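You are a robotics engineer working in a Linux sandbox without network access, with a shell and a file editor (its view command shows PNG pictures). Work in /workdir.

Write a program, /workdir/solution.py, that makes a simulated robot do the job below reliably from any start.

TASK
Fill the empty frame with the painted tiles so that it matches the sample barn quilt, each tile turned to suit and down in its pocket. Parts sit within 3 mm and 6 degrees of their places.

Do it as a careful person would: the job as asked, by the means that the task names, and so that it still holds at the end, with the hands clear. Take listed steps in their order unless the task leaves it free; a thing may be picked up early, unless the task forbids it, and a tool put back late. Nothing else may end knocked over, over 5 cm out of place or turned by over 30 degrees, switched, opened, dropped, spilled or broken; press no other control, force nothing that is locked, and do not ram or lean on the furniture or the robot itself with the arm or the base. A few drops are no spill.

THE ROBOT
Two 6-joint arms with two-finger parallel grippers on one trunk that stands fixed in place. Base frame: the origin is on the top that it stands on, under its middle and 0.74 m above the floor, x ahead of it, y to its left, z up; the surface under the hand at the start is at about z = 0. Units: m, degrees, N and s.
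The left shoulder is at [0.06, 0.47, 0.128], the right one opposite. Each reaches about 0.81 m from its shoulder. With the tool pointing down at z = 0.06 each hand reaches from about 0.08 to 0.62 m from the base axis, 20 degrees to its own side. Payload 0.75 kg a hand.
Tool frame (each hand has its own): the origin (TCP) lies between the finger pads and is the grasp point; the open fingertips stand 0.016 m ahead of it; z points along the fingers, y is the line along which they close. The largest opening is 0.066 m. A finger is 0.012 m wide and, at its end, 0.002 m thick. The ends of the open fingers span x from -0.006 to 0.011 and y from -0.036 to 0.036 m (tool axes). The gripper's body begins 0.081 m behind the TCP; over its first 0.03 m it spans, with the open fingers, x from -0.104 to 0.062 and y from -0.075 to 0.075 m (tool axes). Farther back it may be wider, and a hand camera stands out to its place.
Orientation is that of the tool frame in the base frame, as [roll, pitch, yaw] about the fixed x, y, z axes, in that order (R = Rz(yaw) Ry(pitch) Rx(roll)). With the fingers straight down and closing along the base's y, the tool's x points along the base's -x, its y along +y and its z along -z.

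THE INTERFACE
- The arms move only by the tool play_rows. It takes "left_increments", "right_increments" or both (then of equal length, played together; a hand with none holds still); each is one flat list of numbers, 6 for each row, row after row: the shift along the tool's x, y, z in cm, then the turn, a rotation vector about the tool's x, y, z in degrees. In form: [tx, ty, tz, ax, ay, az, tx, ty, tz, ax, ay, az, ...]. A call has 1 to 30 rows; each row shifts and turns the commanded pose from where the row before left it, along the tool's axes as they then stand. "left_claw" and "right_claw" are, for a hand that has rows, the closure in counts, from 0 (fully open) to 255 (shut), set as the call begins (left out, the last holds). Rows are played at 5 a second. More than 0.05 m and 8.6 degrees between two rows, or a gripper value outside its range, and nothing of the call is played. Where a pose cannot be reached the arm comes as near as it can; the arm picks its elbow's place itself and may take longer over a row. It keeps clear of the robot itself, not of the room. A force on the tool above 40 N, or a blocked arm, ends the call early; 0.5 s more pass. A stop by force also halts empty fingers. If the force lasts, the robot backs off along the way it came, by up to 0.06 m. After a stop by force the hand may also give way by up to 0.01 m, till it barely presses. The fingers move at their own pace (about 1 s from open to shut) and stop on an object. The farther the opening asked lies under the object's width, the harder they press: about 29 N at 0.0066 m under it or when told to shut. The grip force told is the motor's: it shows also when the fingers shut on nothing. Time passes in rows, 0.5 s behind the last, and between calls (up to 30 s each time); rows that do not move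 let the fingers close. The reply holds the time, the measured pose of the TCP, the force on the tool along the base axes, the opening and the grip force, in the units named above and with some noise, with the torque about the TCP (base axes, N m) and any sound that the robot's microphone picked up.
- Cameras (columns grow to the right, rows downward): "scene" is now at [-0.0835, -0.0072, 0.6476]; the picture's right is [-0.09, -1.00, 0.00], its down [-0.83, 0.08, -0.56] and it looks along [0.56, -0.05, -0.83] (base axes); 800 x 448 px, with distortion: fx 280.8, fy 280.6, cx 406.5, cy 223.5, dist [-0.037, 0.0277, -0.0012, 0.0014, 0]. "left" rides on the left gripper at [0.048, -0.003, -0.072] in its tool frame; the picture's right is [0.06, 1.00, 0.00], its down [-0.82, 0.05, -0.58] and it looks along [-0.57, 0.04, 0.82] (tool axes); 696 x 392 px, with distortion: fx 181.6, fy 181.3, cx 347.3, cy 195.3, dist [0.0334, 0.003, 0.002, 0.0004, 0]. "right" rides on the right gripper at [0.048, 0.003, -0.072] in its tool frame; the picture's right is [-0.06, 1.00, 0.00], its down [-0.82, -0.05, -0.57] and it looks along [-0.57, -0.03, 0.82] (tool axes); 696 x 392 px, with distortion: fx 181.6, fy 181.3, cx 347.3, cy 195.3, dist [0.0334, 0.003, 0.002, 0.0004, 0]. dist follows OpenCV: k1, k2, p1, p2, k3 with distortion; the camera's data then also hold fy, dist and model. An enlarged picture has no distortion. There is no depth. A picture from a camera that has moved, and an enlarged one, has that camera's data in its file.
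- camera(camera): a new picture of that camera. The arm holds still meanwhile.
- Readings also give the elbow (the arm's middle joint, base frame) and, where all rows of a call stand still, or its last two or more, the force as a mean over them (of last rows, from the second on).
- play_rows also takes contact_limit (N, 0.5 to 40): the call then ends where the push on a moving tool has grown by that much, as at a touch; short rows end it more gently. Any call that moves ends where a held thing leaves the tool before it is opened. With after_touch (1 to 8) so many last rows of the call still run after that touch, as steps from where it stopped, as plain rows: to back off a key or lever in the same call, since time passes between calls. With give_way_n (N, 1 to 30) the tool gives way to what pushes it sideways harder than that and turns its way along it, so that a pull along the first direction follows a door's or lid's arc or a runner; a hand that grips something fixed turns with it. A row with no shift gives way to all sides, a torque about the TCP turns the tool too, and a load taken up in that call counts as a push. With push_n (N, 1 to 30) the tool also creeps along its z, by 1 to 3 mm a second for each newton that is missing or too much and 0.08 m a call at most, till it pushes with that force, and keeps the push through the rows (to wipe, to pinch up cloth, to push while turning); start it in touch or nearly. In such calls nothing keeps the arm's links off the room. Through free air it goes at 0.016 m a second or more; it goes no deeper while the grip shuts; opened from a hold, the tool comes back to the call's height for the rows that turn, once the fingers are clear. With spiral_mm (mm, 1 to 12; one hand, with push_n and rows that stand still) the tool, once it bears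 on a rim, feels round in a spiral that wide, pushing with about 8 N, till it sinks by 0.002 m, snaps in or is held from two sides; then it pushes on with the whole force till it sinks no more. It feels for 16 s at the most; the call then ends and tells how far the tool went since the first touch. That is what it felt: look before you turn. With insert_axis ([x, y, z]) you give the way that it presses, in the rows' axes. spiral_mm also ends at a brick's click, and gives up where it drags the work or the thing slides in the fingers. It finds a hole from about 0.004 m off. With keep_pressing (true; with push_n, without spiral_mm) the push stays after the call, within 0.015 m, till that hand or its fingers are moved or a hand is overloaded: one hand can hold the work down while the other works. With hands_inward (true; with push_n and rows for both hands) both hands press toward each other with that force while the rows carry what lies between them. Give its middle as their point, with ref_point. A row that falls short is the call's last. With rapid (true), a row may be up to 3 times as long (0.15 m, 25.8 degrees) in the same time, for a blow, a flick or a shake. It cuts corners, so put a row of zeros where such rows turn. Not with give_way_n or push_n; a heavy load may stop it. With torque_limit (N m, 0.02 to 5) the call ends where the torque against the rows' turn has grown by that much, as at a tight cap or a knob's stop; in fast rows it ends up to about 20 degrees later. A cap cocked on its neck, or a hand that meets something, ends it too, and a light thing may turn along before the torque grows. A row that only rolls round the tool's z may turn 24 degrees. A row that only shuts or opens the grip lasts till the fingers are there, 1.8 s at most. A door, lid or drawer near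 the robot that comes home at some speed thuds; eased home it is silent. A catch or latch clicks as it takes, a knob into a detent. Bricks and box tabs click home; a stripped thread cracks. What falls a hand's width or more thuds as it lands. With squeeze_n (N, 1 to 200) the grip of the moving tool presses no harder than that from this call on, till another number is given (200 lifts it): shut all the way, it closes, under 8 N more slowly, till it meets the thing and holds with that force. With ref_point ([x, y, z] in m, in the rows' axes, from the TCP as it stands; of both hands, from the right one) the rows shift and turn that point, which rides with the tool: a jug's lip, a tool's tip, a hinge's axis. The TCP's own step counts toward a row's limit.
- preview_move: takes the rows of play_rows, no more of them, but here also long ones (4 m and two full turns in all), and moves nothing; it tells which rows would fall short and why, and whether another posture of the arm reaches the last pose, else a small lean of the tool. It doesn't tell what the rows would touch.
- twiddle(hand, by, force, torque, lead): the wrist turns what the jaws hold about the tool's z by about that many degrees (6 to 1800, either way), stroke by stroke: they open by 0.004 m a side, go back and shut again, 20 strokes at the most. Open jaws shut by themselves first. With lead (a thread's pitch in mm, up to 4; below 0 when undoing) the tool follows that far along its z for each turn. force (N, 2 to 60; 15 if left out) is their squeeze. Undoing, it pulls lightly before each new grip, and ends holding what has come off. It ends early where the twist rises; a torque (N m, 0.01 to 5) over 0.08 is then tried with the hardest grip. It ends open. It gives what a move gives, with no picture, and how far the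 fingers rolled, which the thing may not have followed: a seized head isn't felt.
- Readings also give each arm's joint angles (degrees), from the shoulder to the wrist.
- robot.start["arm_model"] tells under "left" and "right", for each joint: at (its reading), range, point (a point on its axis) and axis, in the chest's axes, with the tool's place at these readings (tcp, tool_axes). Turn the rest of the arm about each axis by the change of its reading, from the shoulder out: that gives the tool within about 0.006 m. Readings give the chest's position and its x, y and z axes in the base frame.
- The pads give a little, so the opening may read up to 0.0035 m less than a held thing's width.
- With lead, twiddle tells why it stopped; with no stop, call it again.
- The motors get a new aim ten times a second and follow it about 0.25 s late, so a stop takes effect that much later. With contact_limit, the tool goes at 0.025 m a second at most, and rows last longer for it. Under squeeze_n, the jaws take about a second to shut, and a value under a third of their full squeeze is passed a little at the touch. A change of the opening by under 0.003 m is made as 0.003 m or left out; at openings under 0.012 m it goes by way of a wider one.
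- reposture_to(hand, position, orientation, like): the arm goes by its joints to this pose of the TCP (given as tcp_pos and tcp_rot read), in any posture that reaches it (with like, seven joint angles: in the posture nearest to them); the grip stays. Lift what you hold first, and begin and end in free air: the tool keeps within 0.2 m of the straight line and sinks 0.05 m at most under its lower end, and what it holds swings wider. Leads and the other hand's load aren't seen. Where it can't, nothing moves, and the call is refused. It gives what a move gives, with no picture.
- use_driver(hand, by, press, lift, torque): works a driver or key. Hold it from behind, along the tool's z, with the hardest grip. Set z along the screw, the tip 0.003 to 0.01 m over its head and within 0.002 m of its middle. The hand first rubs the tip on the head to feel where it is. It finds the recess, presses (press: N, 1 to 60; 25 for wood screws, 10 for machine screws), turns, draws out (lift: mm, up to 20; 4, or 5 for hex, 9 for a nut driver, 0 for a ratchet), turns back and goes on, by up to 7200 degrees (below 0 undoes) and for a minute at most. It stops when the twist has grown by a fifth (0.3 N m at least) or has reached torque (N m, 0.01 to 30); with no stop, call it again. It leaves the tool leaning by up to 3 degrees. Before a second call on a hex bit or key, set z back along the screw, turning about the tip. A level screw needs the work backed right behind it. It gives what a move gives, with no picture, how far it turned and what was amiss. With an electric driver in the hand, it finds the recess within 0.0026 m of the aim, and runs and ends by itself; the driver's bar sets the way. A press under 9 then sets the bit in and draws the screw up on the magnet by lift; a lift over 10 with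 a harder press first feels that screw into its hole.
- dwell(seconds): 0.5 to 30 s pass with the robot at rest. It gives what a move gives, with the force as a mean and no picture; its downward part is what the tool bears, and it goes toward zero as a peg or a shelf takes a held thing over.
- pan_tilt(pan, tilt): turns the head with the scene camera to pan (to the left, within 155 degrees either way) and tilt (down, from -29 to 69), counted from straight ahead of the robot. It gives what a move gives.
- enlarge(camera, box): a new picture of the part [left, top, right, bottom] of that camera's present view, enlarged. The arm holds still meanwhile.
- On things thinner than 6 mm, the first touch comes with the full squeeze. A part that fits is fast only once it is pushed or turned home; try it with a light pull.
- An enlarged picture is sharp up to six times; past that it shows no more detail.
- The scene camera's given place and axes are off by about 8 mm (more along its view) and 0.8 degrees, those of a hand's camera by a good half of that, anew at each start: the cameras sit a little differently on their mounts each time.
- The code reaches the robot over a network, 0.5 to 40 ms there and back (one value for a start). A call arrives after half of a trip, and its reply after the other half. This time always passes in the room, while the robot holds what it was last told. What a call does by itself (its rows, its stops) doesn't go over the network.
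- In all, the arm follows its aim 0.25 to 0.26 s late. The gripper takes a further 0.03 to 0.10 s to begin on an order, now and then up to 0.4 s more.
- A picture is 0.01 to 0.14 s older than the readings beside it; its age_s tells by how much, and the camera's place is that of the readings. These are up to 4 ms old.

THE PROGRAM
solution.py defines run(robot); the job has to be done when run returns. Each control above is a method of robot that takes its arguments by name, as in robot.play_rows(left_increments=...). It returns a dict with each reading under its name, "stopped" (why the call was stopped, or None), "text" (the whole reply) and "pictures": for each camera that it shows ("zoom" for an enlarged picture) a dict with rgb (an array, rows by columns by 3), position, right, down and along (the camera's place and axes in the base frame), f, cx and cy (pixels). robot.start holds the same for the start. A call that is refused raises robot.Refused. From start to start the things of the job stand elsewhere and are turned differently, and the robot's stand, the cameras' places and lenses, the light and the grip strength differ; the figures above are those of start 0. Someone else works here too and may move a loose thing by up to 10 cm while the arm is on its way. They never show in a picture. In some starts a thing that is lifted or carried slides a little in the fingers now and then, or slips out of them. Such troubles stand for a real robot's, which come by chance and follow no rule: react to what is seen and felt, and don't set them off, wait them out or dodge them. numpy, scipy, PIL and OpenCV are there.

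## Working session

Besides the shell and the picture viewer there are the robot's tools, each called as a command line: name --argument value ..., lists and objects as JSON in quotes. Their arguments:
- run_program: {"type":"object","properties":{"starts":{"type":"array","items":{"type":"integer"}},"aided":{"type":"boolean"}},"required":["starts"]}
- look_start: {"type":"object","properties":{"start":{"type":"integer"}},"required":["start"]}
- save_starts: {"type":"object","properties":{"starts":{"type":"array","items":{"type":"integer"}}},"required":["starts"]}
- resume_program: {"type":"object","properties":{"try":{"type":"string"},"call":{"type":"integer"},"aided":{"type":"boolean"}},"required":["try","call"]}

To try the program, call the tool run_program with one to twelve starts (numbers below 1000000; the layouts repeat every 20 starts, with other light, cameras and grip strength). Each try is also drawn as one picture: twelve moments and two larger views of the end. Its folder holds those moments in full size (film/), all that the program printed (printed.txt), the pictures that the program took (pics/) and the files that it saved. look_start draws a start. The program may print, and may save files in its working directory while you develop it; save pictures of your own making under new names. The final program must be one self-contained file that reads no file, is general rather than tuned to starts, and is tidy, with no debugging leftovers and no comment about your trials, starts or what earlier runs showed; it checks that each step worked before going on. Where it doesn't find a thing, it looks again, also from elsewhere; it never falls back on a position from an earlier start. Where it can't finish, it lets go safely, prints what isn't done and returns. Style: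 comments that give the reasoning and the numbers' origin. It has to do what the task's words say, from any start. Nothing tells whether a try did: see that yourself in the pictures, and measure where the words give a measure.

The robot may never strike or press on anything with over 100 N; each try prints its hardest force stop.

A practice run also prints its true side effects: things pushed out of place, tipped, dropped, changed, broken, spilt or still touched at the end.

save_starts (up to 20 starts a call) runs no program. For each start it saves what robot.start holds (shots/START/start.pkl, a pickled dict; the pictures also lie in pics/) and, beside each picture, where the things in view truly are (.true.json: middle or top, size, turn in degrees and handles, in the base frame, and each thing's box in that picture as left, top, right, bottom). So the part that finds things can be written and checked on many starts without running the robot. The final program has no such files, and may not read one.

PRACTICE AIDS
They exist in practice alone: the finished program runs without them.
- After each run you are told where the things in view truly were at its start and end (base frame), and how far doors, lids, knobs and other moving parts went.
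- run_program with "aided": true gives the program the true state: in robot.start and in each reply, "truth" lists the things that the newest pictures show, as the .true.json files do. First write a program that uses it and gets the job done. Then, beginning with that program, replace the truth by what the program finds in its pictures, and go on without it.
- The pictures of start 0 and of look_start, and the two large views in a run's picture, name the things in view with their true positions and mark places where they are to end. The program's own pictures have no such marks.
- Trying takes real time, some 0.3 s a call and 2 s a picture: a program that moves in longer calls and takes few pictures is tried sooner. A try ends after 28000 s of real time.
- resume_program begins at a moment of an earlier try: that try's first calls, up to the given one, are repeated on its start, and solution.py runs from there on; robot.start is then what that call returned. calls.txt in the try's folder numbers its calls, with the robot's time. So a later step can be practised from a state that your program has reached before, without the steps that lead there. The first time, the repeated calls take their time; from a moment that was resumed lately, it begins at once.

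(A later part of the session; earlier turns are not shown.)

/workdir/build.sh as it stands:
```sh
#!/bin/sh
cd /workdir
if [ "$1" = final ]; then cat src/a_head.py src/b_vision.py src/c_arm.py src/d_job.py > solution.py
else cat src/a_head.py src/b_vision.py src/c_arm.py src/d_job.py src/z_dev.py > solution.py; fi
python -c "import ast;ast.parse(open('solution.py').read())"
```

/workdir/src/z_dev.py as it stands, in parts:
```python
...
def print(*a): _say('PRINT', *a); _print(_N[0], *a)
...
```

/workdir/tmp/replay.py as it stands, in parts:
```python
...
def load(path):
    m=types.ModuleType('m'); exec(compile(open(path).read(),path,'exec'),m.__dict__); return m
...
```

```bash
cd /workdir && sed -n 1,330p src/d_job.py
```

```text
# ------------------------------------------------------------------- the job

GRIP_DEPTH = 6 * MM     # deeper, a finger would meet the rim or jam between two tiles
DEEPEST_GRIP = 10.5 * MM    # with a finger on the rim, the tile is then still just in its pocket
RELEASE_OPENING = 43 * MM
ENTRY_GAP = 2.1 * MM    # between a tile's leading corner and its walls: three times the arm's scatter
HOVER = TILE_HEIGHT + 10 * MM       # of that corner over the floor, while the hand takes aim
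CATCH_HEIGHT = 6 * MM   # from here up to a divider's top, an edge of the tile can hang on it
FLAT = 4.5 * DEG        # a tile needs at least 6 degrees to stick in its pocket
# The steep leans are for a tile on edge; they keep the hand's camera before its top.
LEANS = np.array([0, 10, -10, 20, -20, 30, -30, 45, 60, 75]) * DEG
HAND = Block(np.eye(4), (-0.104, -0.075, -0.2), (0.075, 0.075, -0.085))     # from the fingertips
HAND_CORNERS = np.array(list(itertools.product(*zip(HAND.low, HAND.high))))
LOOSE_TOP = BOARD_Z + TILE_HEIGHT
SEARCH_PLACES = ((0.36, 0.46), (0.47, 0.27), (0.42, 0.08), (0.29, 0.05), (0.19, 0.1), (0.28, 0.3))
HANDOVER_COST = 3       # against about 1 for a stretched arm, a leaning hand or a tight gap
MOST_STEPS = 70         # the job takes some twenty, handovers included
MOST_SETBACKS = 8       # in a row


class Tile:
    def __init__(self, kind, placed):
        self.kind, self.pose = kind, placed


def grip_pose(side, lean):
    """The fingertips in the tile's frame: on one of its four sides, leaning
    about the line along which they close."""
    return pose(-UP * GRIP_DEPTH, UP * side * np.pi / 2) @ DOWN @ pose(turn=(0, lean, 0))


def over(tile, grip, clearance):
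    """The fingertips, drawn up from their grip along the tile's sides till they clear it."""
    tips = tile.pose @ grip_pose(*grip)
    way = unit(UP - tips[2, 1] * tips[:3, 1])
    return shifted(tips, way * (clearance + np.max((apply(tile.pose, TILE_CORNERS) - tips[:3, 3]) @ way)))


def laying_grip(held):
    """The fingertips, seen from where the held tile is to lie. The hand leans by 30 degrees
    at most; beyond that the tile is tipped on an edge, and settles flat as it is let go."""
    hand = inverse(held)
    tipped = pose(turn=max(0, tilt_of(hand @ DOWN) - 30 * DEG) * unit(np.cross(UP, hand[:3, 2]) + 1e-12))
    return shifted(tipped, -UP * (TILE_HEIGHT + foot_corners(tipped)[:, 2].min())) @ hand


def at_travel_height(tips):
    return shifted(tips, UP * max(0, TRAVEL_Z - tips[2, 3]))


def at_rim(pocket):
    """Whether the pocket touches the rim, along the frame's x and along its y."""
    return np.isin(pocket, (0, 3))


def near_any(placed, tiles, distance=0.012):
    return any(np.linalg.norm(tile.pose[:2, 3] - placed[:2, 3]) < distance for tile in tiles)


class Job:
    def __init__(self, robot):
        self.robot = robot
        self.arms = [Arm(robot, "left"), Arm(robot, "right")]
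        self.head = np.eye(4)   # how the head camera is off its stated seat
        self.overview = self.frame = self.pattern = self.sample = None
        self.loose = []
        self.seated = {}
        self.failures = []      # (place, arm, what) of attempts that did not work
        self.surveyed = False   # nothing has been touched since the last survey
        self.vain_searches = 0

    # The head camera

    def head_view(self, low, high):
        """An enlarged view of a box of the room."""
        corners = np.array(list(itertools.product(*zip(low, high))))
        pixels = self.overview.project(corners)
        size = self.overview.free.shape[::-1]
        box = np.r_[np.maximum(pixels.min(0), 0), np.minimum(pixels.max(0), size)]
        picture = self.robot.enlarge(camera="scene", box=box.astype(int).tolist())["pictures"]["zoom"]
        return View(picture, camera_pose(picture) @ self.head)

    def find_frame_and_sample(self):
        for pan, tilt in ((0, 54), (-8, 48), (8, 60), (5, 50)):
            self.robot.pan_tilt(pan=pan, tilt=tilt)
            picture = self.robot.camera(camera="scene")["pictures"]["scene"]
            self.overview, self.head = View(picture, camera_pose(picture)), np.eye(4)
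            view = self.head_view((0.14, -0.22, 0), (0.48, 0.22, 0.03))
            guess = spot_frame(view, pose((0.31, 0, FLOOR_Z)), (0.09, 0.14), np.arange(-24, 25, 3) * DEG)
            fit = fit_edges(view, guess, frame_edges, (5, 3, 2, 1, 1), guess, spread(20, 3))
            if fit.share < 0.5:
                continue
            # The frame lies level on the board, which shows how the camera is off.
            self.frame = pose((*fit.pose[:2, 3], FLOOR_Z), UP * yaw_of(fit.pose))
            self.head = inverse(view.camera) @ self.frame @ inverse(fit.pose) @ view.camera
            sample = read_sample(self.head_view((0.52, -0.26, 0), (0.72, 0.26, 0.25)))
            if sample:
                self.pattern, self.sample = sample
                return
        raise Trouble("the frame or the sample was not found")

    def seat(self, pocket, frame=None):
        """The pose of the tile that belongs in the pocket."""
        frame = self.frame if frame is None else frame
        return frame @ pose(pocket_middle(pocket) + UP * TILE_HEIGHT, UP * self.pattern[pocket][1])

    def tiles(self):
        return self.loose + list(self.seated.values())

    def blocks(self, but=None):
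        return [tile_block(tile.pose) for tile in self.tiles() if tile is not but]

    def poses_of(self, kind, but=None):
        return [tile.pose for tile in self.tiles() if tile.kind == kind and tile is not but]

    def missing_kinds(self):
        wanted = [kind for kind, _ in self.pattern.values()]
        return [kind for kind in KEY_COLOURS if len(self.poses_of(kind)) < wanted.count(kind)]

    def add_level_tiles(self, view, middle, half):
        found = []
        for kind in self.missing_kinds():
            for guess in spot_tiles(view, kind, middle, half):
                if not near_any(guess, self.tiles()):
                    fit = fit_tile(view, guess, kind, spread((10, 10, 8), 15))
                    found.append((fit.share, Tile(kind, fit.pose)))
        for share, tile in sorted(found, key=lambda entry: -entry[0]):
            # Halves of neighbouring tiles can look like one more tile between them,
            # so one that overlaps others has to be seen all round.
            overlaps = near_any(tile.pose, self.tiles(), 0.034)
            if share > (0.85 if overlaps else 0.6) and not near_any(tile.pose, self.tiles()):
                self.loose.append(tile)

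    def add_upended_tiles(self, view, middle, half):
        for kind in self.missing_kinds():
            for placed in spot_upended(view, kind, middle, half, self.poses_of(kind)):
                if not near_any(placed, self.tiles(), 0.02):
                    self.loose.append(Tile(kind, placed))

    def add_tiles(self, looks):
        """Adds the missing tiles that these looks show. Each is a view, and the
        middle and half size of the area in which tops are sought."""
        for add in (self.add_level_tiles, self.add_upended_tiles):
            for view, middle, half in looks:
                view.hide(apply(self.sample, SQUARE * 2.1 * PITCH))
                add(view.behind(self.blocks() + frame_blocks(self.frame)), middle, half)

    def check_seated(self, view):
        """Takes tiles off the list of seated ones if the view does not show them so."""
        fits = {pocket: fit_tile(view.behind(self.blocks(tile) + frame_blocks(self.frame)),
                                 tile.pose, tile.kind, spread((3, 3, 1), 5))
                for pocket, tile in self.seated.items()}
        offs = {pocket: twist(self.seat(pocket), fit.pose) for pocket, fit in fits.items() if fit.share > 0.6}
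        # What all tiles are off by is the camera's error.
        common = np.median([np.zeros(2)] + [off[:2] for off in offs.values()], axis=0)
        for pocket, fit in fits.items():
            off = offs.get(pocket)
            if off is None:
                del self.seated[pocket]
            elif np.linalg.norm(off[:2] - common) > 3 * MM or np.abs(off[3:]).max() > FLAT:
                self.loose.append(Tile(self.seated.pop(pocket).kind, fit.pose))

    def search(self, arm, former):
        """Has a hand look from above for missing tiles on its side of the table,
        first where they last lay. It sees a strip from 0.09 behind it to 0.05 ahead."""
        places = [tile.pose[:2, 3] + (0.02, 0) for tile in former if tile.pose[1, 3] * arm.outwards > 0
                  and not near_any(tile.pose, self.tiles())]
        # After each search in vain the places shift, in a direction that turns by the golden angle.
        shift = 0.05 * min(self.vain_searches, 1) * pose(turn=UP * 2.4 * self.vain_searches)[:2, 0]
        places += [(x, y * arm.outwards) + shift for x, y in SEARCH_PLACES]
        for x, y in places:
            tips = arm.drawn_in(pose((np.clip(x, 0.19, 0.47), y, 0.12)) @ DOWN)
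            if self.missing_kinds() and arm.elbow_out(tips) < FOOT_EDGE and self.crowding(arm, tips) < 2:
                arm.travel(tips, FULL_OPENING)
                self.add_tiles([(arm.look(WIDE_VIEW), (*tips[:2, 3], LOOSE_TOP), (0.16, 0.24))])
        arm.park()

    def survey(self):
        """Checks that the seated tiles are still there and finds all the others."""
        for arm in self.arms:
            arm.park()
        former, self.loose = self.loose, []
        middle = self.frame[:3, 3]
        view = self.head_view(middle - (0.13, 0.13, 0), middle + (0.13, 0.13, 0.04))
        self.check_seated(view)
        if self.missing_kinds():
            self.add_tiles([(view, middle + UP * (TILE_HEIGHT + DIVIDER_HEIGHT / 2), (HALF_FRAME, HALF_FRAME))] + [
                (self.head_view((0.07, -0.04 * side, 0), (0.62, 0.58 * side, 0.03)),
                 (0.34, 0.28 * side, LOOSE_TOP), (0.27, 0.3)) for side in (1, -1)])
        for arm in self.arms:
            self.search(arm, former)
        self.vain_searches = self.vain_searches + 1 if self.missing_kinds() else 0
        self.surveyed = True

    # Calibration

    def calibrate(self, arm):
        """Finds the fingertips in the hand's picture, then looks at the frame from all round."""
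        for y, z in ((0.3, 0.16), (0.36, 0.12), (0.22, 0.2), (0.46, 0.1)):
            arm.travel(pose((0.33, y * arm.outwards, z)) @ DOWN, FULL_OPENING)
            if arm.find_fingers():
                break
        else:
            raise Trouble(f"the {arm.side} fingertips were not found")
        good = 0
        # Shift from the frame's middle towards this arm's side, height, yaw and lean.
        for x, y, z, yaw, lean in ((-0.02, 0.06, 0.15, 0, 0), (0, 0.08, 0.1, -90, -15), (0.05, 0.05, 0.08, -160, 0),
                                   (-0.05, 0.03, 0.07, 60, 12), (-0.04, 0.07, 0.06, -30, 0),
                                   (-0.04, 0.05, 0.13, -45, 0), (0, 0.06, 0.12, -120, 0)):
            place = np.r_[self.frame[0, 3] + x, self.frame[1, 3] + y * arm.outwards, z]
            target = pose(place, UP * yaw * DEG * arm.outwards) @ DOWN @ pose(turn=(0, lean * DEG, 0))
            arm.travel(arm.drawn_in(target))
            view = arm.look()
            near = 0.05 if good == 0 else 0.018
            guess = spot_frame(view, self.frame, (near, near), yaw_of(self.frame) + np.arange(-8, 9, 2) * DEG,
                               np.arange(-2, 3) * near / 4)
            fit = fit_edges(view, guess, frame_edges, (7, 5, 3, 2, 1, 1), guess, spread(15, 4))
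            if fit.share > 0.55 and fit.count > 60:
                arm.learn_errors(fit, self.frame)
                good += 1
            if good == 4:
                break
        if good < 3:
            raise Trouble(f"the {arm.side} hand's camera did not find the frame")
        arm.park()

    # Planning

    def failed(self, placed, arm, what):
        return sum(np.linalg.norm(place - placed[:2, 3]) < 0.015 and (who, did) == (arm, what)
                   for place, who, did in self.failures)

    def crowding(self, arm, tips):
        """0 while the gripper's body is well clear of the tiles' tops, the easel and the
        wall; growing as it comes near; infinite where it might touch them, the
        arm's own foot or the pole of the head camera."""
        body, corners = Block(tips, HAND.low, HAND.high), apply(tips, HAND_CORNERS)
        easel = apply(self.sample, [(x, y, 0) for x in np.arange(-0.1, 0.12, 0.03)
                                    for y in np.arange(-0.1, 0.11, 0.04)])
        columns = [(*foot, z) for foot in (arm.shoulder()[:2], (-0.025, 0)) for z in (0.05, 0.1, 0.15, 0.2)]
        gaps = np.array([corners[:, 2].min() - LOOSE_TOP, body.distance(easel).min()])
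        if gaps.min() < 0.008 or body.distance(columns).min() < 0.07:
            return np.inf
        overhang = np.abs(corners[:, 1]).max() - abs(arm.shoulder()[1]) - FOOT_EDGE
        return np.sum((np.maximum(0, 0.028 - gaps) / 0.005) ** 2) + (max(0, overhang) / 0.03) ** 2

    def finger_room(self, tile, side):
        """The widest opening, up to 56 mm, at which the fingers pass the tile's neighbours."""
        foot = pose(self.sample[:3, 3] * (1, 1, 0), UP * yaw_of(self.sample))
        blocks = [tile_block(other.pose) for other in self.tiles() if other is not tile
                  and np.linalg.norm(other.pose[:3, 3] - tile.pose[:3, 3]) < 0.08]
        blocks += frame_blocks(self.frame) + [Block(foot, (-0.06, -0.115, 0), (0.1, 0.115, 0.05))]
        for opening in np.arange(56, 43, -2) * MM:
            points = np.vstack([finger_points(opening, end, *np.meshgrid((-1, 1), (0, 1), (0, GRIP_DEPTH, 0.02)))
                                .reshape(-1, 3) for end in (-1, 1)])
            points = apply(tile.pose @ grip_pose(side, 0), points)
            if min(block.distance(points).min() for block in blocks) > 1.5 * MM:
                break
        return opening

    def pick_costs(self, arm, tile):
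        """{(side, lean): cost} of the grips with which the arm can take the tile."""
        costs = {}
        if np.linalg.norm(tile.pose[:3, 3] - arm.shoulder()) > 0.75:
            return costs
        for side in range(4):
            tightness = (56 * MM - self.finger_room(tile, side)) / (6 * MM)
            for lean in LEANS:
                tips = tile.pose @ grip_pose(side, lean)
                if tilt_of(tips @ DOWN) > 40 * DEG:
                    continue
                cost = max(arm.strain(tips), arm.strain(at_travel_height(tips)))
                cost += self.crowding(arm, tips) + (lean / (20 * DEG)) ** 2
                if cost < np.inf:
                    costs[side, lean] = cost / 2 + tightness ** 2 + 2 * self.failed(tile.pose, arm, ("pick", side))
        return costs

    def place_costs(self, arm, pocket):
        """{(side, lean): cost} of the grips with which the arm can fill the pocket.

        A hand that leans by 20 degrees rises or sinks as it slides the tile to
        its walls, which is worse than a handover.
        """
        costs = {}
        seat = self.seat(pocket)
        for side, lean in itertools.product(range(4), LEANS[:5]):
            tips = self.entry(arm, pocket, self.frame, ENTRY_GAP, 0) @ grip_pose(side, lean)
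            cost = max(arm.strain(tips), arm.strain(at_travel_height(tips)))
            if cost < np.inf:
                beside = sum(near_any(shifted(seat, end * PITCH * tips[:3, 1]), self.seated.values())
                             for end in (-1, 1))
                costs[side, lean] = (cost + 0.5 * beside + abs(lean / (10 * DEG)) ** 3
                                     + 4 * self.failed(seat, arm, ("insert", side % 2)))
        return costs

    def best_way(self, picks, places):
        """(cost, arm, grip, direct): straight into the pocket, or else to be handed over."""
        ways = [(np.inf, None, None, False)]
        easiest = min([cost for costs in places.values() for cost in costs.values()], default=0)
        for arm, costs in picks.items():
            for grip, cost in costs.items():
                ways.append((cost + places[arm].get(grip, np.inf), arm, grip, True))
                ways.append((cost + HANDOVER_COST + easiest, arm, grip, False))
        return min(ways, key=lambda way: way[0])

    def pick_options(self, tile):
        return {arm: self.pick_costs(arm, tile) for arm in self.arms}

    def place_options(self, pocket):
        return {arm: self.place_costs(arm, pocket) if pocket else {} for arm in self.arms}

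    def plan(self):
        """The next pocket and its tile.

        Pockets are filled row by row, so that one finger always has a free
        side. Tiles are shared out so that few have to change hands.
        """
        empty = [pocket for pocket in POCKETS if pocket not in self.seated]
        for pocket in empty:
            kind = self.pattern[pocket][0]
            tiles = [tile for tile in self.loose if tile.kind == kind]
            pockets = [p for p in empty if self.pattern[p][0] == kind]
            places = [self.place_options(p) for p in pockets]
            # When tiles are short, the earlier pockets get them.
            costs = np.array([[min(self.best_way(picks, place)[0] + 20 * k, 1000) for k, place in enumerate(places)]
                              for picks in map(self.pick_options, tiles)]).reshape(len(tiles), len(pockets))
            for t, p in zip(*linear_sum_assignment(costs)):
                if pockets[p] == pocket and costs[t, p] < 1000:
                    return pocket, tiles[t]
```

```bash
cd /workdir && sed -n 330,650p src/d_job.py
```

```text
                    return pocket, tiles[t]
        raise Trouble("no tile in reach for the empty pockets")

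    def take_turn(self, arm):
        """Only one arm at a time works over the board."""
        for other in self.arms:
            if other is not arm:
                other.park()

    # Taking and carrying

    def refind(self, arm, tile, search):
        """Measures a loose tile with the hand's camera."""
        view = arm.look().behind(self.blocks(tile) + frame_blocks(self.frame))
        guesses, place = [tile.pose], tile.pose[:3, 3]
        if search:
            for guess in spot_tiles(view, tile.kind, place, (0.025, 0.025)):
                turn = UP * wrapped(yaw_of(guess) - yaw_of(tile.pose))
                guesses.insert(0, pose(guess[:3, 3], pose(turn=turn)[:3, :3] @ tile.pose[:3, :3]))
            guesses = itertools.chain(
                guesses, spot_upended(view, tile.kind, place, (0.04, 0.04), self.poses_of(tile.kind, tile)))
        best = Fit(tile.pose, 0.0, 0, None)
        for guess in guesses:
            best = max(best, fit_tile(view, guess, tile.kind, spread(10, 12)), key=lambda fit: fit.share)
            if best.share > 0.85:
                break
        if best.share < 0.65:
            raise Trouble(f"the {tile.kind} tile is not where it was")
        tile.pose = best.pose

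    def approach(self, tile, pocket):
        """Brings a hand over the tile and looks; if it lies otherwise than was thought,
        the grip is chosen anew. Returns the arm, the grip and whether it suits the pocket."""
        for _ in range(3):
            _, arm, grip, direct = self.best_way(self.pick_options(tile), self.place_options(pocket))
            if arm is None:
                raise Trouble(f"the {tile.kind} tile is out of reach")
            supposed = tile.pose
            self.take_turn(arm)
            self.failures.append((supposed[:2, 3], arm, ("pick", grip[0])))
            arm.travel(at_travel_height(over(tile, grip, 24 * MM)), self.finger_room(tile, grip[0]))
            self.refind(arm, tile, search=True)
            self.failures.pop()
            if np.linalg.norm(difference(supposed, tile.pose)[3:]) < 20 * DEG:
                return arm, grip, direct
        raise Trouble(f"it is not clear how the {tile.kind} tile lies")

    def pick(self, arm, tile, grip):
        """Looks again from close by, and takes the tile."""
        hold = grip_pose(*grip)
        self.failures.append((tile.pose[:2, 3], arm, ("pick", grip[0])))
        arm.move((over(tile, grip, 9 * MM), 7 * MM))
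        self.refind(arm, tile, search=False)
        self.surveyed = False
        if arm.gap < 49 * MM:
            arm.place(over(tile, grip, 3 * MM), 2 * MM, 0.6 * MM)
        high = arm.lower(tile.pose @ hold, 3 * MM, 1.3 * MM)
        if high > 2.5 * MM:
            raise Trouble("the fingers did not get down beside the tile")
        if high < -2 * MM:      # a stretched arm may overshoot
            arm.move((shifted(tile.pose @ hold, -UP * 0.5 * MM), 1.5 * MM), fine=True)
        arm.relax()
        slip = difference(inverse(hold), inverse(arm.tips()) @ tile.pose)
        # Closing centres the tile and squares it with the pads.
        arm.tile, arm.held = tile, inverse(hold) @ pose(slip[:3] * (1 - np.abs(hold[:3, 1]).round()))
        self.loose.remove(tile)
        arm.set_opening(0)
        if not arm.grips():
            raise Trouble("the fingers did not close on the tile's sides")
        self.failures.pop()

    def measure_held(self, arm, view):
        """Measures the held tile, which may have slid or tipped between the pads."""
        tips = arm.tips()
        across = np.abs(arm.held[1, :3]).round()
        sigma = np.r_[5 * MM - 4.3 * MM * across, 1.5 * DEG + 8 * DEG * across]
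        fit = fit_tile(view, tips @ arm.held, arm.tile.kind, sigma)
        for slide in (8 * MM, -8 * MM, 15 * MM, -15 * MM):
            if fit.share < 0.75:
                other = fit_tile(view, tips @ pose((slide, 0, 0)) @ arm.held, arm.tile.kind, 2 * sigma)
                fit = max(fit, other, key=lambda f: f.share)
        if fit.share < 0.6 or not arm.grips():
            raise Trouble("the tile does not sit in the fingers")
        arm.held = inverse(tips) @ fit.pose

    def let_go(self, arm, opening):
        arm.set_opening(opening)
        arm.tile = None
        here = arm.tips()
        arm.move((here @ pose(-UP * 8 * MM), 3 * MM), (arm.drawn_in(shifted(here, UP * 0.028), 0), 7 * MM))

    def set_down(self, arm):
        """Lays the held tile on the table before the board, where both arms reach."""
        tile = arm.tile

        def cost(spot):
            tips = spot @ laying_grip(arm.held)
            room = min([0.075] + [np.linalg.norm(spot[:2, 3] - other.pose[:2, 3]) for other in self.loose])
            return (arm.strain(at_travel_height(tips)) + min(8, self.crowding(arm, tips))
                    + ((0.075 - room) / 0.007) ** 2 + 3 * self.failed(spot, arm, "set down")
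                    + 10 * abs(spot[1, 3]) + 0.2 * abs(yaw_of(tips @ DOWN)))

        # 0.172 from the frame's middle, a tile is just clear of the board's edge.
        spot = min((pose((self.frame[0, 3] - 0.172, y, TILE_HEIGHT), UP * yaw)
                    for y in np.arange(-5, 6) * 0.03 for yaw in np.arange(0, 360, 15) * DEG), key=cost)
        self.failures.append((spot[:2, 3], arm, "set down"))
        arm.travel(shifted(spot, UP * 0.012) @ laying_grip(arm.held))
        with contextlib.suppress(Trouble):      # it has to be put down even so
            self.measure_held(arm, arm.look())
        # The table is known by the hand's staying behind its aim.
        for depth in (5, 10, 15):
            arm.move((shifted(spot, -UP * depth * MM) @ laying_grip(arm.held), 2.5 * MM), fine=True)
            tile.pose = arm.tips() @ inverse(laying_grip(arm.held))
            if tile.pose[2, 3] > spot[2, 3] - (depth - 3) * MM:
                break
        arm.relax()
        self.loose.append(tile)
        self.let_go(arm, 52 * MM)
        self.failures.pop()

    # Seating

    def measure_frame(self, view, tile_pose):
        """The frame as the arm's model places it near this pose."""
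        others = [tile_block(other, 1.5 * MM) for other in [tile_pose] + [tile.pose for tile in self.loose]]
        return refit_frame(view.behind(others), self.frame, [self.seat(pocket, np.eye(4)) for pocket in self.seated])

    def entry(self, arm, pocket, frame, gaps, height, most_tilt=np.inf):
        """The tile tipped towards one corner, which stands gaps off its two walls
        and height over the floor.

        The corner points to a rim if there is one: that is high enough to guide
        an almost level tile. Towards a divider it takes 6 degrees to get the
        corner in before the far edge touches down.
        """
        low = np.where(at_rim(pocket), np.sign(pocket_middle(pocket)[:2]), (-1, arm.outwards))
        tilts = np.minimum(np.where(at_rim(pocket), 3, 6) * DEG, most_tilt)
        corner = pocket_middle(pocket) + np.r_[low * (HALF_POCKET - gaps), height]
        return (frame @ pose(corner, np.cross(UP, np.r_[low * tilts, 0]))
                @ pose(np.r_[-low * HALF_TILE, TILE_HEIGHT], UP * self.pattern[pocket][1]))

    def take_aim(self, arm):
        """Measures the held tile and the frame in one picture; returns the frame."""
        view = arm.look()
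        self.measure_held(arm, view)
        fit = self.measure_frame(view, arm.tips() @ arm.held)
        if fit.share < 0.5 or fit.count < 25:
            return self.frame
        in_hand = inverse(arm.tips()) @ fit.pose
        arm.learn_errors(fit, self.frame)
        return arm.tips() @ in_hand

    def slide_in(self, arm, pocket, frame, firmness):
        """Lowers one corner into the pocket, slides it to the walls, and goes down along them."""
        def tips_at(*entry):
            return self.entry(arm, pocket, frame, *entry) @ inverse(arm.held)

        rims = at_rim(pocket)
        # Aiming three times the arm's scatter beyond a wall presses on it with 2 to 3 N.
        beyond = -np.where(rims, 2.2, 3) * MM * firmness
        arm.place(tips_at(ENTRY_GAP, TILE_HEIGHT + 3 * MM), 3 * MM, 1.2 * MM)
        arm.place(tips_at(ENTRY_GAP, RIM_HEIGHT + 2 * MM), 2.5 * MM, 0.9 * MM)
        # Each slide is made 3 mm under its wall's top, with the far edge still clear.
        if rims.any():
            height = RIM_HEIGHT - 3.3 * MM
            arm.lower(tips_at(ENTRY_GAP, height), 2 * MM, 1 * MM)
        if not rims.all():
            height = DIVIDER_HEIGHT - 2.8 * MM
            arm.lower(tips_at(np.where(rims, beyond, ENTRY_GAP), height), 1.5 * MM, 0.8 * MM, slide=rims.any())
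        # The push on the walls is eased on the way down, or their friction would hold the tile up.
        arm.move((arm.level(tips_at(beyond, height)), 1.5 * MM), (tips_at(beyond, 2.5 * MM, 3 * DEG), 1.5 * MM),
                 (tips_at(0.3 * MM, -1.5 * MM, 1.5 * DEG), 2 * MM), fine=True)

    def insert(self, arm, pocket, grip):
        """Seats the held tile; it is let go only once all its corners are down."""
        tile = arm.tile
        self.failures.append((self.seat(pocket)[:2, 3], arm, ("insert", grip[0] % 2)))
        arm.travel(self.entry(arm, pocket, self.frame, ENTRY_GAP, HOVER) @ inverse(arm.held))
        for firmness in (1, 1.5, 1, 2):
            frame = self.take_aim(arm)
            shift = difference(grip_pose(*grip), inverse(arm.held))
            if inverse(arm.held)[2, 3] < -DEEPEST_GRIP or abs(shift[4]) > 12 * DEG:
                raise Trouble("the tile has shifted too far in the fingers")
            self.slide_in(arm, pocket, frame, firmness)
            self.measure_held(arm, arm.look().behind(self.blocks() + frame_blocks(frame)))
            heights = apply(inverse(frame), foot_corners(arm.tips() @ arm.held))[:, 2]
            if np.sort(heights)[-2] < CATCH_HEIGHT - 0.8 * MM:     # the lower end of the highest edge
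                break
            arm.move((shifted(arm.tips(), UP * (HOVER - heights.min())), 4 * MM))
        else:
            raise Trouble("the tile does not go into its pocket")
        tile.pose = arm.tips() @ arm.held
        self.let_go(arm, RELEASE_OPENING)
        if not self.confirm(arm, tile, pocket):
            raise Trouble("the tile does not lie flat in its pocket")
        self.failures.pop()

    def confirm(self, arm, tile, pocket):
        """Counts the tile as seated if the hand's camera shows it flat in its pocket."""
        view = arm.look()
        frame = self.measure_frame(view, tile.pose).pose
        seat = self.seat(pocket, frame)
        view = view.behind(self.blocks(tile) + frame_blocks(frame))
        fit = fit_tile(view, seat, tile.kind, spread(5, 8))
        if fit.share < 0.85:
            fit = max(fit, fit_tile(view, tile.pose, tile.kind, spread(5, 8)), key=lambda f: f.share)
        if fit.share < 0.6:
            return False
        # A tile that lies on the dividers stands 4 to 8 mm high.
        off = difference(seat, fit.pose)
        if np.abs(off[:3]).max() > 3 * MM or np.abs(off[3:]).max() > FLAT:
            tile.pose = fit.pose
            return False
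        if tile in self.loose:
            self.loose.remove(tile)
        tile.pose, self.seated[pocket] = self.seat(pocket), tile
        return True

    def inspect(self, tile, pocket):
        """Has the nearer hand look whether a tile that the head saw at its pocket is down in it."""
        above = [(arm, shifted(self.seat(pocket) @ grip_pose(side, lean), UP * 0.032))
                 for arm in self.arms for side in range(4) for lean in LEANS[:3]]
        arm, tips = min(above, key=lambda way: way[0].strain(at_travel_height(way[1])) + 10 * tilt_of(way[1] @ DOWN))
        self.take_turn(arm)
        arm.travel(tips, 50 * MM)
        return self.confirm(arm, tile, pocket)

    def own_pocket(self, tile):
        """The empty pocket at which the tile lies, if it is the right one and rightly turned."""
        for pocket in POCKETS:
            seat = self.seat(pocket)
            if (pocket not in self.seated and self.pattern[pocket][0] == tile.kind and near_any(seat, [tile])
                    and abs(difference(seat, tile.pose)[5]) < 15 * DEG and tilt_of(tile.pose) < 30 * DEG):
                return pocket
        return None

    # The course of the job

    def carry(self, tile, pocket):
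        """Takes the tile to its pocket, or else to the table between the arms."""
        arm, grip, direct = self.approach(tile, pocket)
        self.pick(arm, tile, grip)
        if direct:
            self.insert(arm, pocket, grip)
        else:
            self.set_down(arm)

    def step(self):
        """Clears a stray tile off the frame, else reseats one, else fills the next pocket."""
        on_frame = [tile for tile in self.loose
                    if np.abs((inverse(self.frame) @ tile.pose)[:2, 3]).max() < 2 * PITCH + 1.2 * HALF_TILE]
        strays = [tile for tile in on_frame if self.own_pocket(tile) is None]
        if strays:
            self.carry(max(strays, key=lambda stray: stray.pose[2, 3]), None)
            self.survey()       # it may have hidden others
        elif on_frame:
            tile, pocket = on_frame[0], self.own_pocket(on_frame[0])
            if not self.inspect(tile, pocket):
                self.carry(tile, pocket)
        else:
            pocket, tile = self.plan()
            self.carry(tile, pocket)

    def free_hands(self):
        """Puts down whatever is still held and takes both arms out of the way."""
        for arm in self.arms:
            if arm.tile and not arm.grips():
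                # It has slipped out, or is pinched askew at the place where it lay.
                arm.tile = None
                arm.set_opening(max(arm.gap + 6 * MM, 12 * MM))
            arm.regain_command()
            if arm.tile:
                self.set_down(arm)
        for arm in self.arms:
            arm.park()
            arm.reposture(arm.parking)      # a stop changes the command of the resting arm, too

    def do(self):
        for arm in self.arms:
            arm.reposture(arm.parking)
        self.find_frame_and_sample()
        for arm in self.arms:
            self.calibrate(arm)
        setbacks, upset = 0, True
        for _ in range(MOST_STEPS):
            done = len(self.seated)
            try:
                if upset or (done == len(POCKETS) and not self.surveyed):
                    self.free_hands()
                    self.survey()
                    upset = False
                if len(self.seated) == len(POCKETS):
                    return
                self.step()
            except (Trouble, self.robot.Refused) as trouble:
                print("Looking again:", trouble)
                setbacks, upset = setbacks + 1, True
            if len(self.seated) > done:
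                setbacks = 0
            if setbacks == MOST_SETBACKS:
                return


def run(robot):
    job = Job(robot)
    try:
        job.do()
    except (Trouble, robot.Refused) as trouble:
        print("Stopped:", trouble)
    for _ in range(4):
        with contextlib.suppress(Trouble, robot.Refused):
            job.free_hands()
            break
    missing = [pocket for pocket in POCKETS if pocket not in job.seated]
    print(f"Not done: pockets (row, column) {missing}." if missing else "The quilt is complete.")
```

```bash
cd /workdir && ls runs | wc -l && ls runs | tail -30 && grep -h "Looking again" runs/*/printed.txt | sed 's/[0-9.]\+/N/g' | sort | uniq -c | sort -rn | head -30
```

```text
95
016_start63
016_start64
016_start65
016_start66
016_start67
016_start68
017_start69
017_start70
017_start71
017_start72
017_start73
017_start74
017_start75
017_start76
017_start77
017_start78
017_start79
017_start80
018_start32
018_start33
018_start34
018_start35
018_start38
018_start51
018_start72
018_start74
018_start76
018_start77
018_start79
018_start80
     95 N Looking again: injected drop
     45 N Looking again: no tile in reach for the empty pockets
     36 N Looking again: injected upending
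     31 N Looking again: the tile does not lie flat in its pocket
     24 N Looking again: the tile does not go into its pocket
     18 N Looking again: the blue tile is not where it was
     14 N Looking again: the red tile is not where it was
     13 N Looking again: the tile has shifted too far in the fingers
     12 N Looking again: the teal tile is not where it was
      9 N Looking again: the pink tile is not where it was
      7 N Looking again: the left arm stopped: out of reach
      5 N Looking again: the tile does not sit in the fingers
      4 N Looking again: the right arm stopped: out of reach
      3 N Looking again: the right arm stopped: stopped in row N (right hand): the held thing left the tool; the commanded pose is now the measured one
      3 N Looking again: the left arm stopped: stopped in row N (left hand): the held thing left the tool; the commanded pose is now the measured one
      2 N Looking again: the right arm would meet a joint's limit
      1 N Looking again: the right arm stopped: stopped in row N (right hand): the arm was blocked; the commanded pose is now the measured one
      1 N Looking again: the left arm would meet a joint's limit
      1 N Looking again: the left arm cannot reach
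      1 N Looking again: the fingers did not get down beside the tile
      1 N Looking again: the fingers did not close on the tile's sides
```

```bash
cd /workdir && cat src/z_dev.py && d=$(ls -d runs/018* | head -1) && ls $d && cat $d/printed.txt | head -20; cat shots/0/pics/*scene.true.json 2>/dev/null | head -c 1500; ls shots/0 shots/0/pics
```

```text
# ---- development hooks (never part of the final program)
import pickle, time, traceback
_LOG = []; _OUT = []; _N = [0]; _FAULT = {}
np.set_printoptions(precision=2, suppress=True, linewidth=220)
def _say(*a):
    _OUT.append('%d ' % _N[0] + ' '.join(str(x) for x in a))
class _Rec:
    def __init__(s, robot):
        s._r = robot; s.start = robot.start; s.Refused = robot.Refused
    def __getattr__(s, name):
        def call(**kw):
            r = getattr(s._r, name)(**kw); _N[0] += 1
            q = dict(r); q['pictures'] = {k: {a: b for a, b in p.items() if a != 'rgb'} for k, p in r['pictures'].items()}
            _LOG.append((name, kw, q))
            if r.get('stopped'): _say('STOPPED', r['stopped'])
            return r
        return call
def _d(v): return np.r_[v[:3] / MM, v[3:] / DEG].round(1)
def _wd(a, b): return _d(twist(a, b))
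def _hook(owner, name, after=None, before=None):
    f = owner[name] if isinstance(owner, dict) else getattr(owner, name)
    def g(*a, **k):
        if before: before(*a, **k)
        r = f(*a, **k)
        if after: after(r, *a, **k)
        return r
    owner.__setitem__(name, g) if isinstance(owner, dict) else setattr(owner, name, g)
def _moved(r, s, *legs, **k):
    if _C.get('on'): return _say('  slide', len(legs), _corners(s), 'err', _wd(legs[-1][0], s.tips())[:3], 'el', round(s.joints[2] / DEG), 'F', _LOG[-1][2].get(s.side + '_contact_force'))
    t = legs[-1][0]
    _say('  move', s.side[0], (t[:3, 3] / MM).round(0), 'err', _wd(t, s.tips()), 'el', round(s.joints[2] / DEG), 'F', _LOG[-1][2].get(s.side + '_contact_force'), 'gap', round(s.gap / MM, 1), 'fine' if k.get('fine') else '', len(legs))
_hook(Arm, 'move', _moved)
_hook(Arm, 'set_opening', lambda r, s, o: _say('  claw', round(o / MM), round(s.gap / MM, 1), _LOG[-1][2][s.side + '_finger_force'], (s.tips()[:3, 3] / MM).round(1)))
_hook(Arm, 'find_fingers', lambda r, s: _say('fingers', r, s.mount[:3, 3] / MM))
_hook(Arm, 'learn_errors', before=lambda s, fit, frame: _say('  frame', s.side[0], round(fit.share, 2), fit.count, _d(difference(frame, fit.pose))))
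_hook(Job, 'calibrate', lambda r, s, a: _say('cal', _d(a.errors[:6]), a.errors[6:10] / DEG, _d(a.errors[10:16]), a.errors[16:] / DEG))
_hook(Job, 'free_hands', before=lambda s: _C.clear())
_hook(Job, 'survey', lambda r, s: _say('survey', len(s.seated), len(s.loose), ' '.join('%s%d,%d,%d/%d' % (t.kind[0], *(t.pose[:3, 3] / MM).round(), round(tilt_of(t.pose) / DEG)) for t in s.loose)))
_hook(Job, 'pick', before=lambda s, a, t, g: _say('PICK', a.side, t.kind, (t.pose[:3, 3] / MM).round(), 'tilt', round(tilt_of(t.pose) / DEG), g[0], round(g[1] / DEG), 't', [r for r in _LOG if 'time_s' in r[2]][-1][2]['time_s']))
_hook(Job, 'insert', before=lambda s, a, p, g: _say('INSERT', p, a.side, 'lean', round(g[1] / DEG), 'yaw', round(yaw_of(s.seat(p) @ inverse(a.held) @ DOWN) / DEG)))
_hook(Job, 'set_down', before=lambda s, a: _say('SETDOWN'))
_C = {}
def _corners(a):
    p, f = _C['p'], _C['f']
    low = np.where(at_rim(p), np.sign(pocket_middle(p)[:2]), (-1, a.outwards))
    c = apply(inverse(f), foot_corners(a.tips() @ a.held)) - pocket_middle(p); c[:, :2] *= low
    c = c[[np.argmax(c[:, 0] * u + c[:, 1] * v) for u, v in ((1, 1), (-1, 1), (1, -1), (-1, -1))]] / MM
    return 'gap %s far %s z %s yaw %.1f' % ((20.5 - c[0, :2]).round(1), (20.5 + c[3, :2]).round(1), c[:, 2].round(1), wrapped(yaw_of(inverse(f) @ a.tips() @ a.held) - _C['y']) / DEG)
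_hook(Job, 'slide_in', before=lambda s, a, p, f, k: (_C.update(p=p, f=f, y=s.pattern[p][1], on=1), _say('TRY', p, a.side, 'close', 'x' if abs(a.tips()[0, 1]) > .7 else 'y', 'el', round(a.joints[2] / DEG), 'tilt', round(tilt_of(a.tips() @ DOWN) / DEG), k)))
_hook(Job, 'confirm', lambda r, s, a, t, p: _say('CONFIRM', r))
_hook(Job, 'inspect', before=lambda s, t, p: _say('INSPECT', p))
_H = [None]
_hook(Job, 'measure_held', lambda r, s, a, v: _say('  held', (a.held[:3, 3] / MM).round(1), 'change', _wd(_H[0], a.held), 'RESULT ' + _corners(a) if _C.pop('on', 0) else ''), lambda s, a, v: _H.__setitem__(0, a.held))
_hook(globals(), 'fit_tile', lambda r, v, g, *a, **k: (v.camera[2, 3] < .4 or a[1][2] < .002) and _say('    tile' if v.camera[2, 3] < .4 else '    headtile', round(r.share, 2), r.count, _wd(g, r.pose), 'z', round(r.pose[2, 3] / MM, 1)))
_DROPS = set()
_UPEND = set()
_play = Arm.play
def _arm_fault(s, a, p, g):
    _FAULT['n'] = _FAULT.get('n', 0) + 1
    _FAULT['on'] = _FAULT['n'] in _DROPS
_hook(Job, 'insert', before=_arm_fault)
def _faulty(s, aims, opening=None):
    if not _FAULT.pop('on', 0): return _play(s, aims, opening)
    rng = np.random.default_rng(int(abs(s.home_tcp[0, 3]) * 1e4) + _FAULT['n'])
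    k = int(rng.uniform(0.3, 0.9) * len(aims))
    _play(s, aims[:k]); _play(s, aims[k:k + 2], 0.05); _say('DROP', (s.tips()[:3, 3] / MM).round(), k, len(aims))
    s.set_opening(0); s.set_opening(0)
    raise Trouble('injected drop')
Arm.play = _faulty
_carry = Job.carry
def _upend(s, tile, pocket):
    _FAULT['c'] = _FAULT.get('c', 0) + 1
    _FAULT['due'] = _FAULT.get('due', 0) + (_FAULT['c'] in _UPEND)
    if _FAULT['due'] and tilt_of(tile.pose) < 6 * DEG and pocket and abs(tile.pose[1, 3] - s.frame[1, 3]) > 0.15:
        def stood(grip):
            t = tile.pose @ grip_pose(*grip); u = t @ pose(turn=(0, -73 * DEG, 0))
            return shifted(u, UP * (BOARD_Z + 2 * MM - apply(u @ inverse(grip_pose(*grip)), TILE_CORNERS)[:, 2].min()))
        ways = [(c + a.strain(stood(g)) + a.strain(at_travel_height(stood(g))) + s.crowding(a, stood(g)) / 5, a, g) for a in s.arms for g, c in s.pick_costs(a, tile).items() if abs(g[1] - 30 * DEG) < 0.01]
        c, a, g = min(ways + [(np.inf, 0, 0)], key=lambda w: w[0])
        if c < 10:
            _FAULT['due'] -= 1
            s.take_turn(a); a.travel(at_travel_height(over(tile, g, 24 * MM)), s.finger_room(tile, g[0])); s.refind(a, tile, True)
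            s.pick(a, tile, g); u = stood(g)
            a.travel(shifted(u, UP * 0.012)); a.move((u, 3 * MM), fine=True); s.let_go(a, 0.056)
            _say('UPENDED', tile.kind, (u[:3, 3] / MM).round())
            raise Trouble('injected upending')
    return _carry(s, tile, pocket)
Job.carry = _upend
_print = print
def print(*a): _say('PRINT', *a); _print(_N[0], *a)
_run = run
def run(robot):
    t0 = time.time(); c0 = time.process_time()
    try: _run(_Rec(robot))
    except Exception: _say(traceback.format_exc()); _print(traceback.format_exc()[-600:])
    finally:
        _print('calls', _N[0], 'real', round(time.time() - t0), 'cpu', round(time.process_time() - c0), *['%s %d' % (k, sum(k in l for l in _OUT)) for k in ('INSERT', 'TRY', 'SETDOWN', 'INSPECT', 'survey')])
        if type(robot).__name__ != 'Replay':
            pickle.dump((robot.start, _LOG), open('log.pkl', 'wb')); open('trace.txt', 'w').write('\n'.join(_OUT) + '\n')
calls.txt
film
film.png
log.pkl
pics
printed.txt
solution.py
trace.txt
423 The quilt is complete.
calls 423 real 2402 cpu 38 INSERT 16 TRY 16 SETDOWN 3 INSPECT 0 survey 2
{"time_s": 0.0, "things": [{"name": "pink and yellow tile", "centre": [0.281, 0.244, 0.018], "size": [0.04, 0.04, 0.018], "yaw": -145.0, "tilt": 0, "foot_top_z": [0.009, 0.027], "box": [282, 242, 306, 265]}, {"name": "pink and yellow tile", "centre": [0.524, 0.286, 0.015], "size": [0.04, 0.04, 0.018], "yaw": 60.0, "tilt": 14, "foot_top_z": [0.0, 0.031], "box": [280, 176, 301, 190]}, {"name": "pink and yellow tile", "centre": [0.493, -0.071, 0.018], "size": [0.04, 0.04, 0.018], "yaw": 133.0, "tilt": 0, "foot_top_z": [0.009, 0.027], "box": [402, 171, 421, 189]}, {"name": "pink and yellow tile", "centre": [0.22, 0.109, 0.018], "size": [0.04, 0.04, 0.018], "yaw": 107.0, "tilt":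 0, "foot_top_z": [0.009, 0.027], "box": [337, 260, 359, 283]}, {"name": "teal and cream tile", "centre": [0.367, 0.231, 0.018], "size": [0.04, 0.04, 0.018], "yaw": -87.0, "tilt": 0, "foot_top_z": [0.009, 0.027], "box": [294, 215, 312, 233]}, {"name": "teal and cream tile", "centre": [0.412, 0.072, 0.018], "size": [0.04, 0.04, 0.018], "yaw": -69.0, "tilt": 0, "foot_top_z": [0.009, 0.027], "box": [353, 197, 373, 216]}, {"name": "teal and cream tile", "centre": [0.213, -0.309, 0.018], "size": [0.04, 0.04, 0.018], "yaw": 128.0, "tilt": 0, "foot_top_z": [0.009, 0.027], "box": [508, 247, 534, 271]}, {"name": "teal and cream tile", "centre": [0.363, -0.338, 0.018], "size": [0.04, 0.04, 0.018], "yaw": -42.0, "tilt": 0, "foot_top_z": [0.009, 0.027], "box": [504, 199, 525, 219]}, {"name": "blue and cream tile", "censhots/0:
pics
start.pkl

shots/0/pics:
000_left.json
000_left.png
000_left.true.json
000_right.json
000_right.png
000_right.true.json
000_scene.json
000_scene.png
000_scene.true.json
```

```bash
cd /workdir && for d in runs/01[5-8]*; do n=$(grep -c "not where it was" $d/printed.txt); i=$(grep -c injected $d/printed.txt); echo "$d notwhere=$n injected=$i $(grep 'not where' $d/printed.txt | head -3 | cut -d' ' -f1,5 | tr '\n' ';')"; done
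```

```text
runs/015_start40 notwhere=0 injected=4 
runs/015_start41 notwhere=0 injected=5 
runs/015_start44 notwhere=0 injected=5 
runs/015_start47 notwhere=0 injected=5 
runs/015_start48 notwhere=1 injected=5 138 red;
runs/015_start49 notwhere=1 injected=5 335 pink;
runs/015_start50 notwhere=0 injected=5 
runs/015_start52 notwhere=0 injected=5 
runs/015_start53 notwhere=0 injected=5 
runs/015_start54 notwhere=0 injected=5 
runs/015_start55 notwhere=0 injected=5 
runs/015_start56 notwhere=1 injected=5 255 blue;
runs/016_start57 notwhere=0 injected=6 
runs/016_start58 notwhere=1 injected=6 40 red;
runs/016_start59 notwhere=0 injected=6 
runs/016_start60 notwhere=0 injected=6 
runs/016_start61 notwhere=3 injected=6 150 teal;611 blue;619 blue;
runs/016_start62 notwhere=1 injected=6 465 blue;
runs/016_start63 notwhere=3 injected=6 429 pink;439 pink;571 red;
runs/016_start64 notwhere=0 injected=6 
runs/016_start65 notwhere=0 injected=6 
runs/016_start66 notwhere=1 injected=6 38 red;
runs/016_start67 notwhere=1 injected=6 571 teal;
runs/016_start68 notwhere=0 injected=6 
runs/017_start69 notwhere=0 injected=0 
runs/017_start70 notwhere=0 injected=0 
runs/017_start71 notwhere=0 injected=0 
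runs/017_start72 notwhere=1 injected=0 188 red;
runs/017_start73 notwhere=0 injected=0 
runs/017_start74 notwhere=0 injected=0 
runs/017_start75 notwhere=0 injected=0 
runs/017_start76 notwhere=0 injected=0 
runs/017_start77 notwhere=1 injected=0 180 pink;
runs/017_start78 notwhere=1 injected=0 339 red;
runs/017_start79 notwhere=1 injected=0 170 pink;
runs/017_start80 notwhere=1 injected=0 284 teal;
runs/018_start32 notwhere=0 injected=0 
runs/018_start33 notwhere=0 injected=0 
runs/018_start34 notwhere=1 injected=0 58 blue;
runs/018_start35 notwhere=1 injected=0 113 red;
runs/018_start38 notwhere=1 injected=0 119 teal;
runs/018_start51 notwhere=0 injected=0 
runs/018_start72 notwhere=1 injected=0 143 red;
runs/018_start74 notwhere=1 injected=0 104 red;
runs/018_start76 notwhere=0 injected=0 
runs/018_start77 notwhere=1 injected=0 131 teal;
runs/018_start79 notwhere=1 injected=0 186 blue;
runs/018_start80 notwhere=0 injected=0 
```

```bash
cd /workdir && python - <<'E'
import json
d=json.load(open('shots/0/pics/000_scene.true.json'))
print(d.keys())
for t in d['things']: print(t['name'], t['centre'], t['size'], t.get('yaw'))
E
```

```text
dict_keys(['time_s', 'things'])
pink and yellow tile [0.281, 0.244, 0.018] [0.04, 0.04, 0.018] -145.0
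pink and yellow tile [0.524, 0.286, 0.015] [0.04, 0.04, 0.018] 60.0
pink and yellow tile [0.493, -0.071, 0.018] [0.04, 0.04, 0.018] 133.0
pink and yellow tile [0.22, 0.109, 0.018] [0.04, 0.04, 0.018] 107.0
teal and cream tile [0.367, 0.231, 0.018] [0.04, 0.04, 0.018] -87.0
teal and cream tile [0.412, 0.072, 0.018] [0.04, 0.04, 0.018] -69.0
teal and cream tile [0.213, -0.309, 0.018] [0.04, 0.04, 0.018] 128.0
teal and cream tile [0.363, -0.338, 0.018] [0.04, 0.04, 0.018] -42.0
blue and cream tile [0.519, -0.325, 0.016] [0.04, 0.04, 0.018] 172.0
blue and cream tile [0.502, 0.095, 0.018] [0.04, 0.04, 0.018] -73.0
blue and cream tile [0.326, -0.215, 0.018] [0.04, 0.04, 0.018] -95.0
blue and cream tile [0.295, 0.127, 0.018] [0.04, 0.04, 0.018] -24.0
red and cream tile [0.45, 0.331, 0.017] [0.04, 0.04, 0.018] -163.0
red and cream tile [0.479, -0.425, 0.018] [0.04, 0.04, 0.018] -176.0
red and cream tile [0.181, -0.225, 0.015] [0.04, 0.04, 0.018] -119.0
red and cream tile [0.454, -0.144, 0.018] [0.04, 0.04, 0.018] 0.0
```

```bash
cd /workdir && cp -r src src_018 && ./build.sh final && wc -l solution.py && grep -n -i -E "pickle|open\(|debug|trial|_DROPS|truth|TODO" solution.py; python -m pyflakes solution.py 2>/dev/null; awk 'length>120' solution.py | wc -l; md5sum solution.py
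```

```text
1677 solution.py
0
ea5b87f23ed7ab0b2f2b3860a680fa3e  solution.py
```

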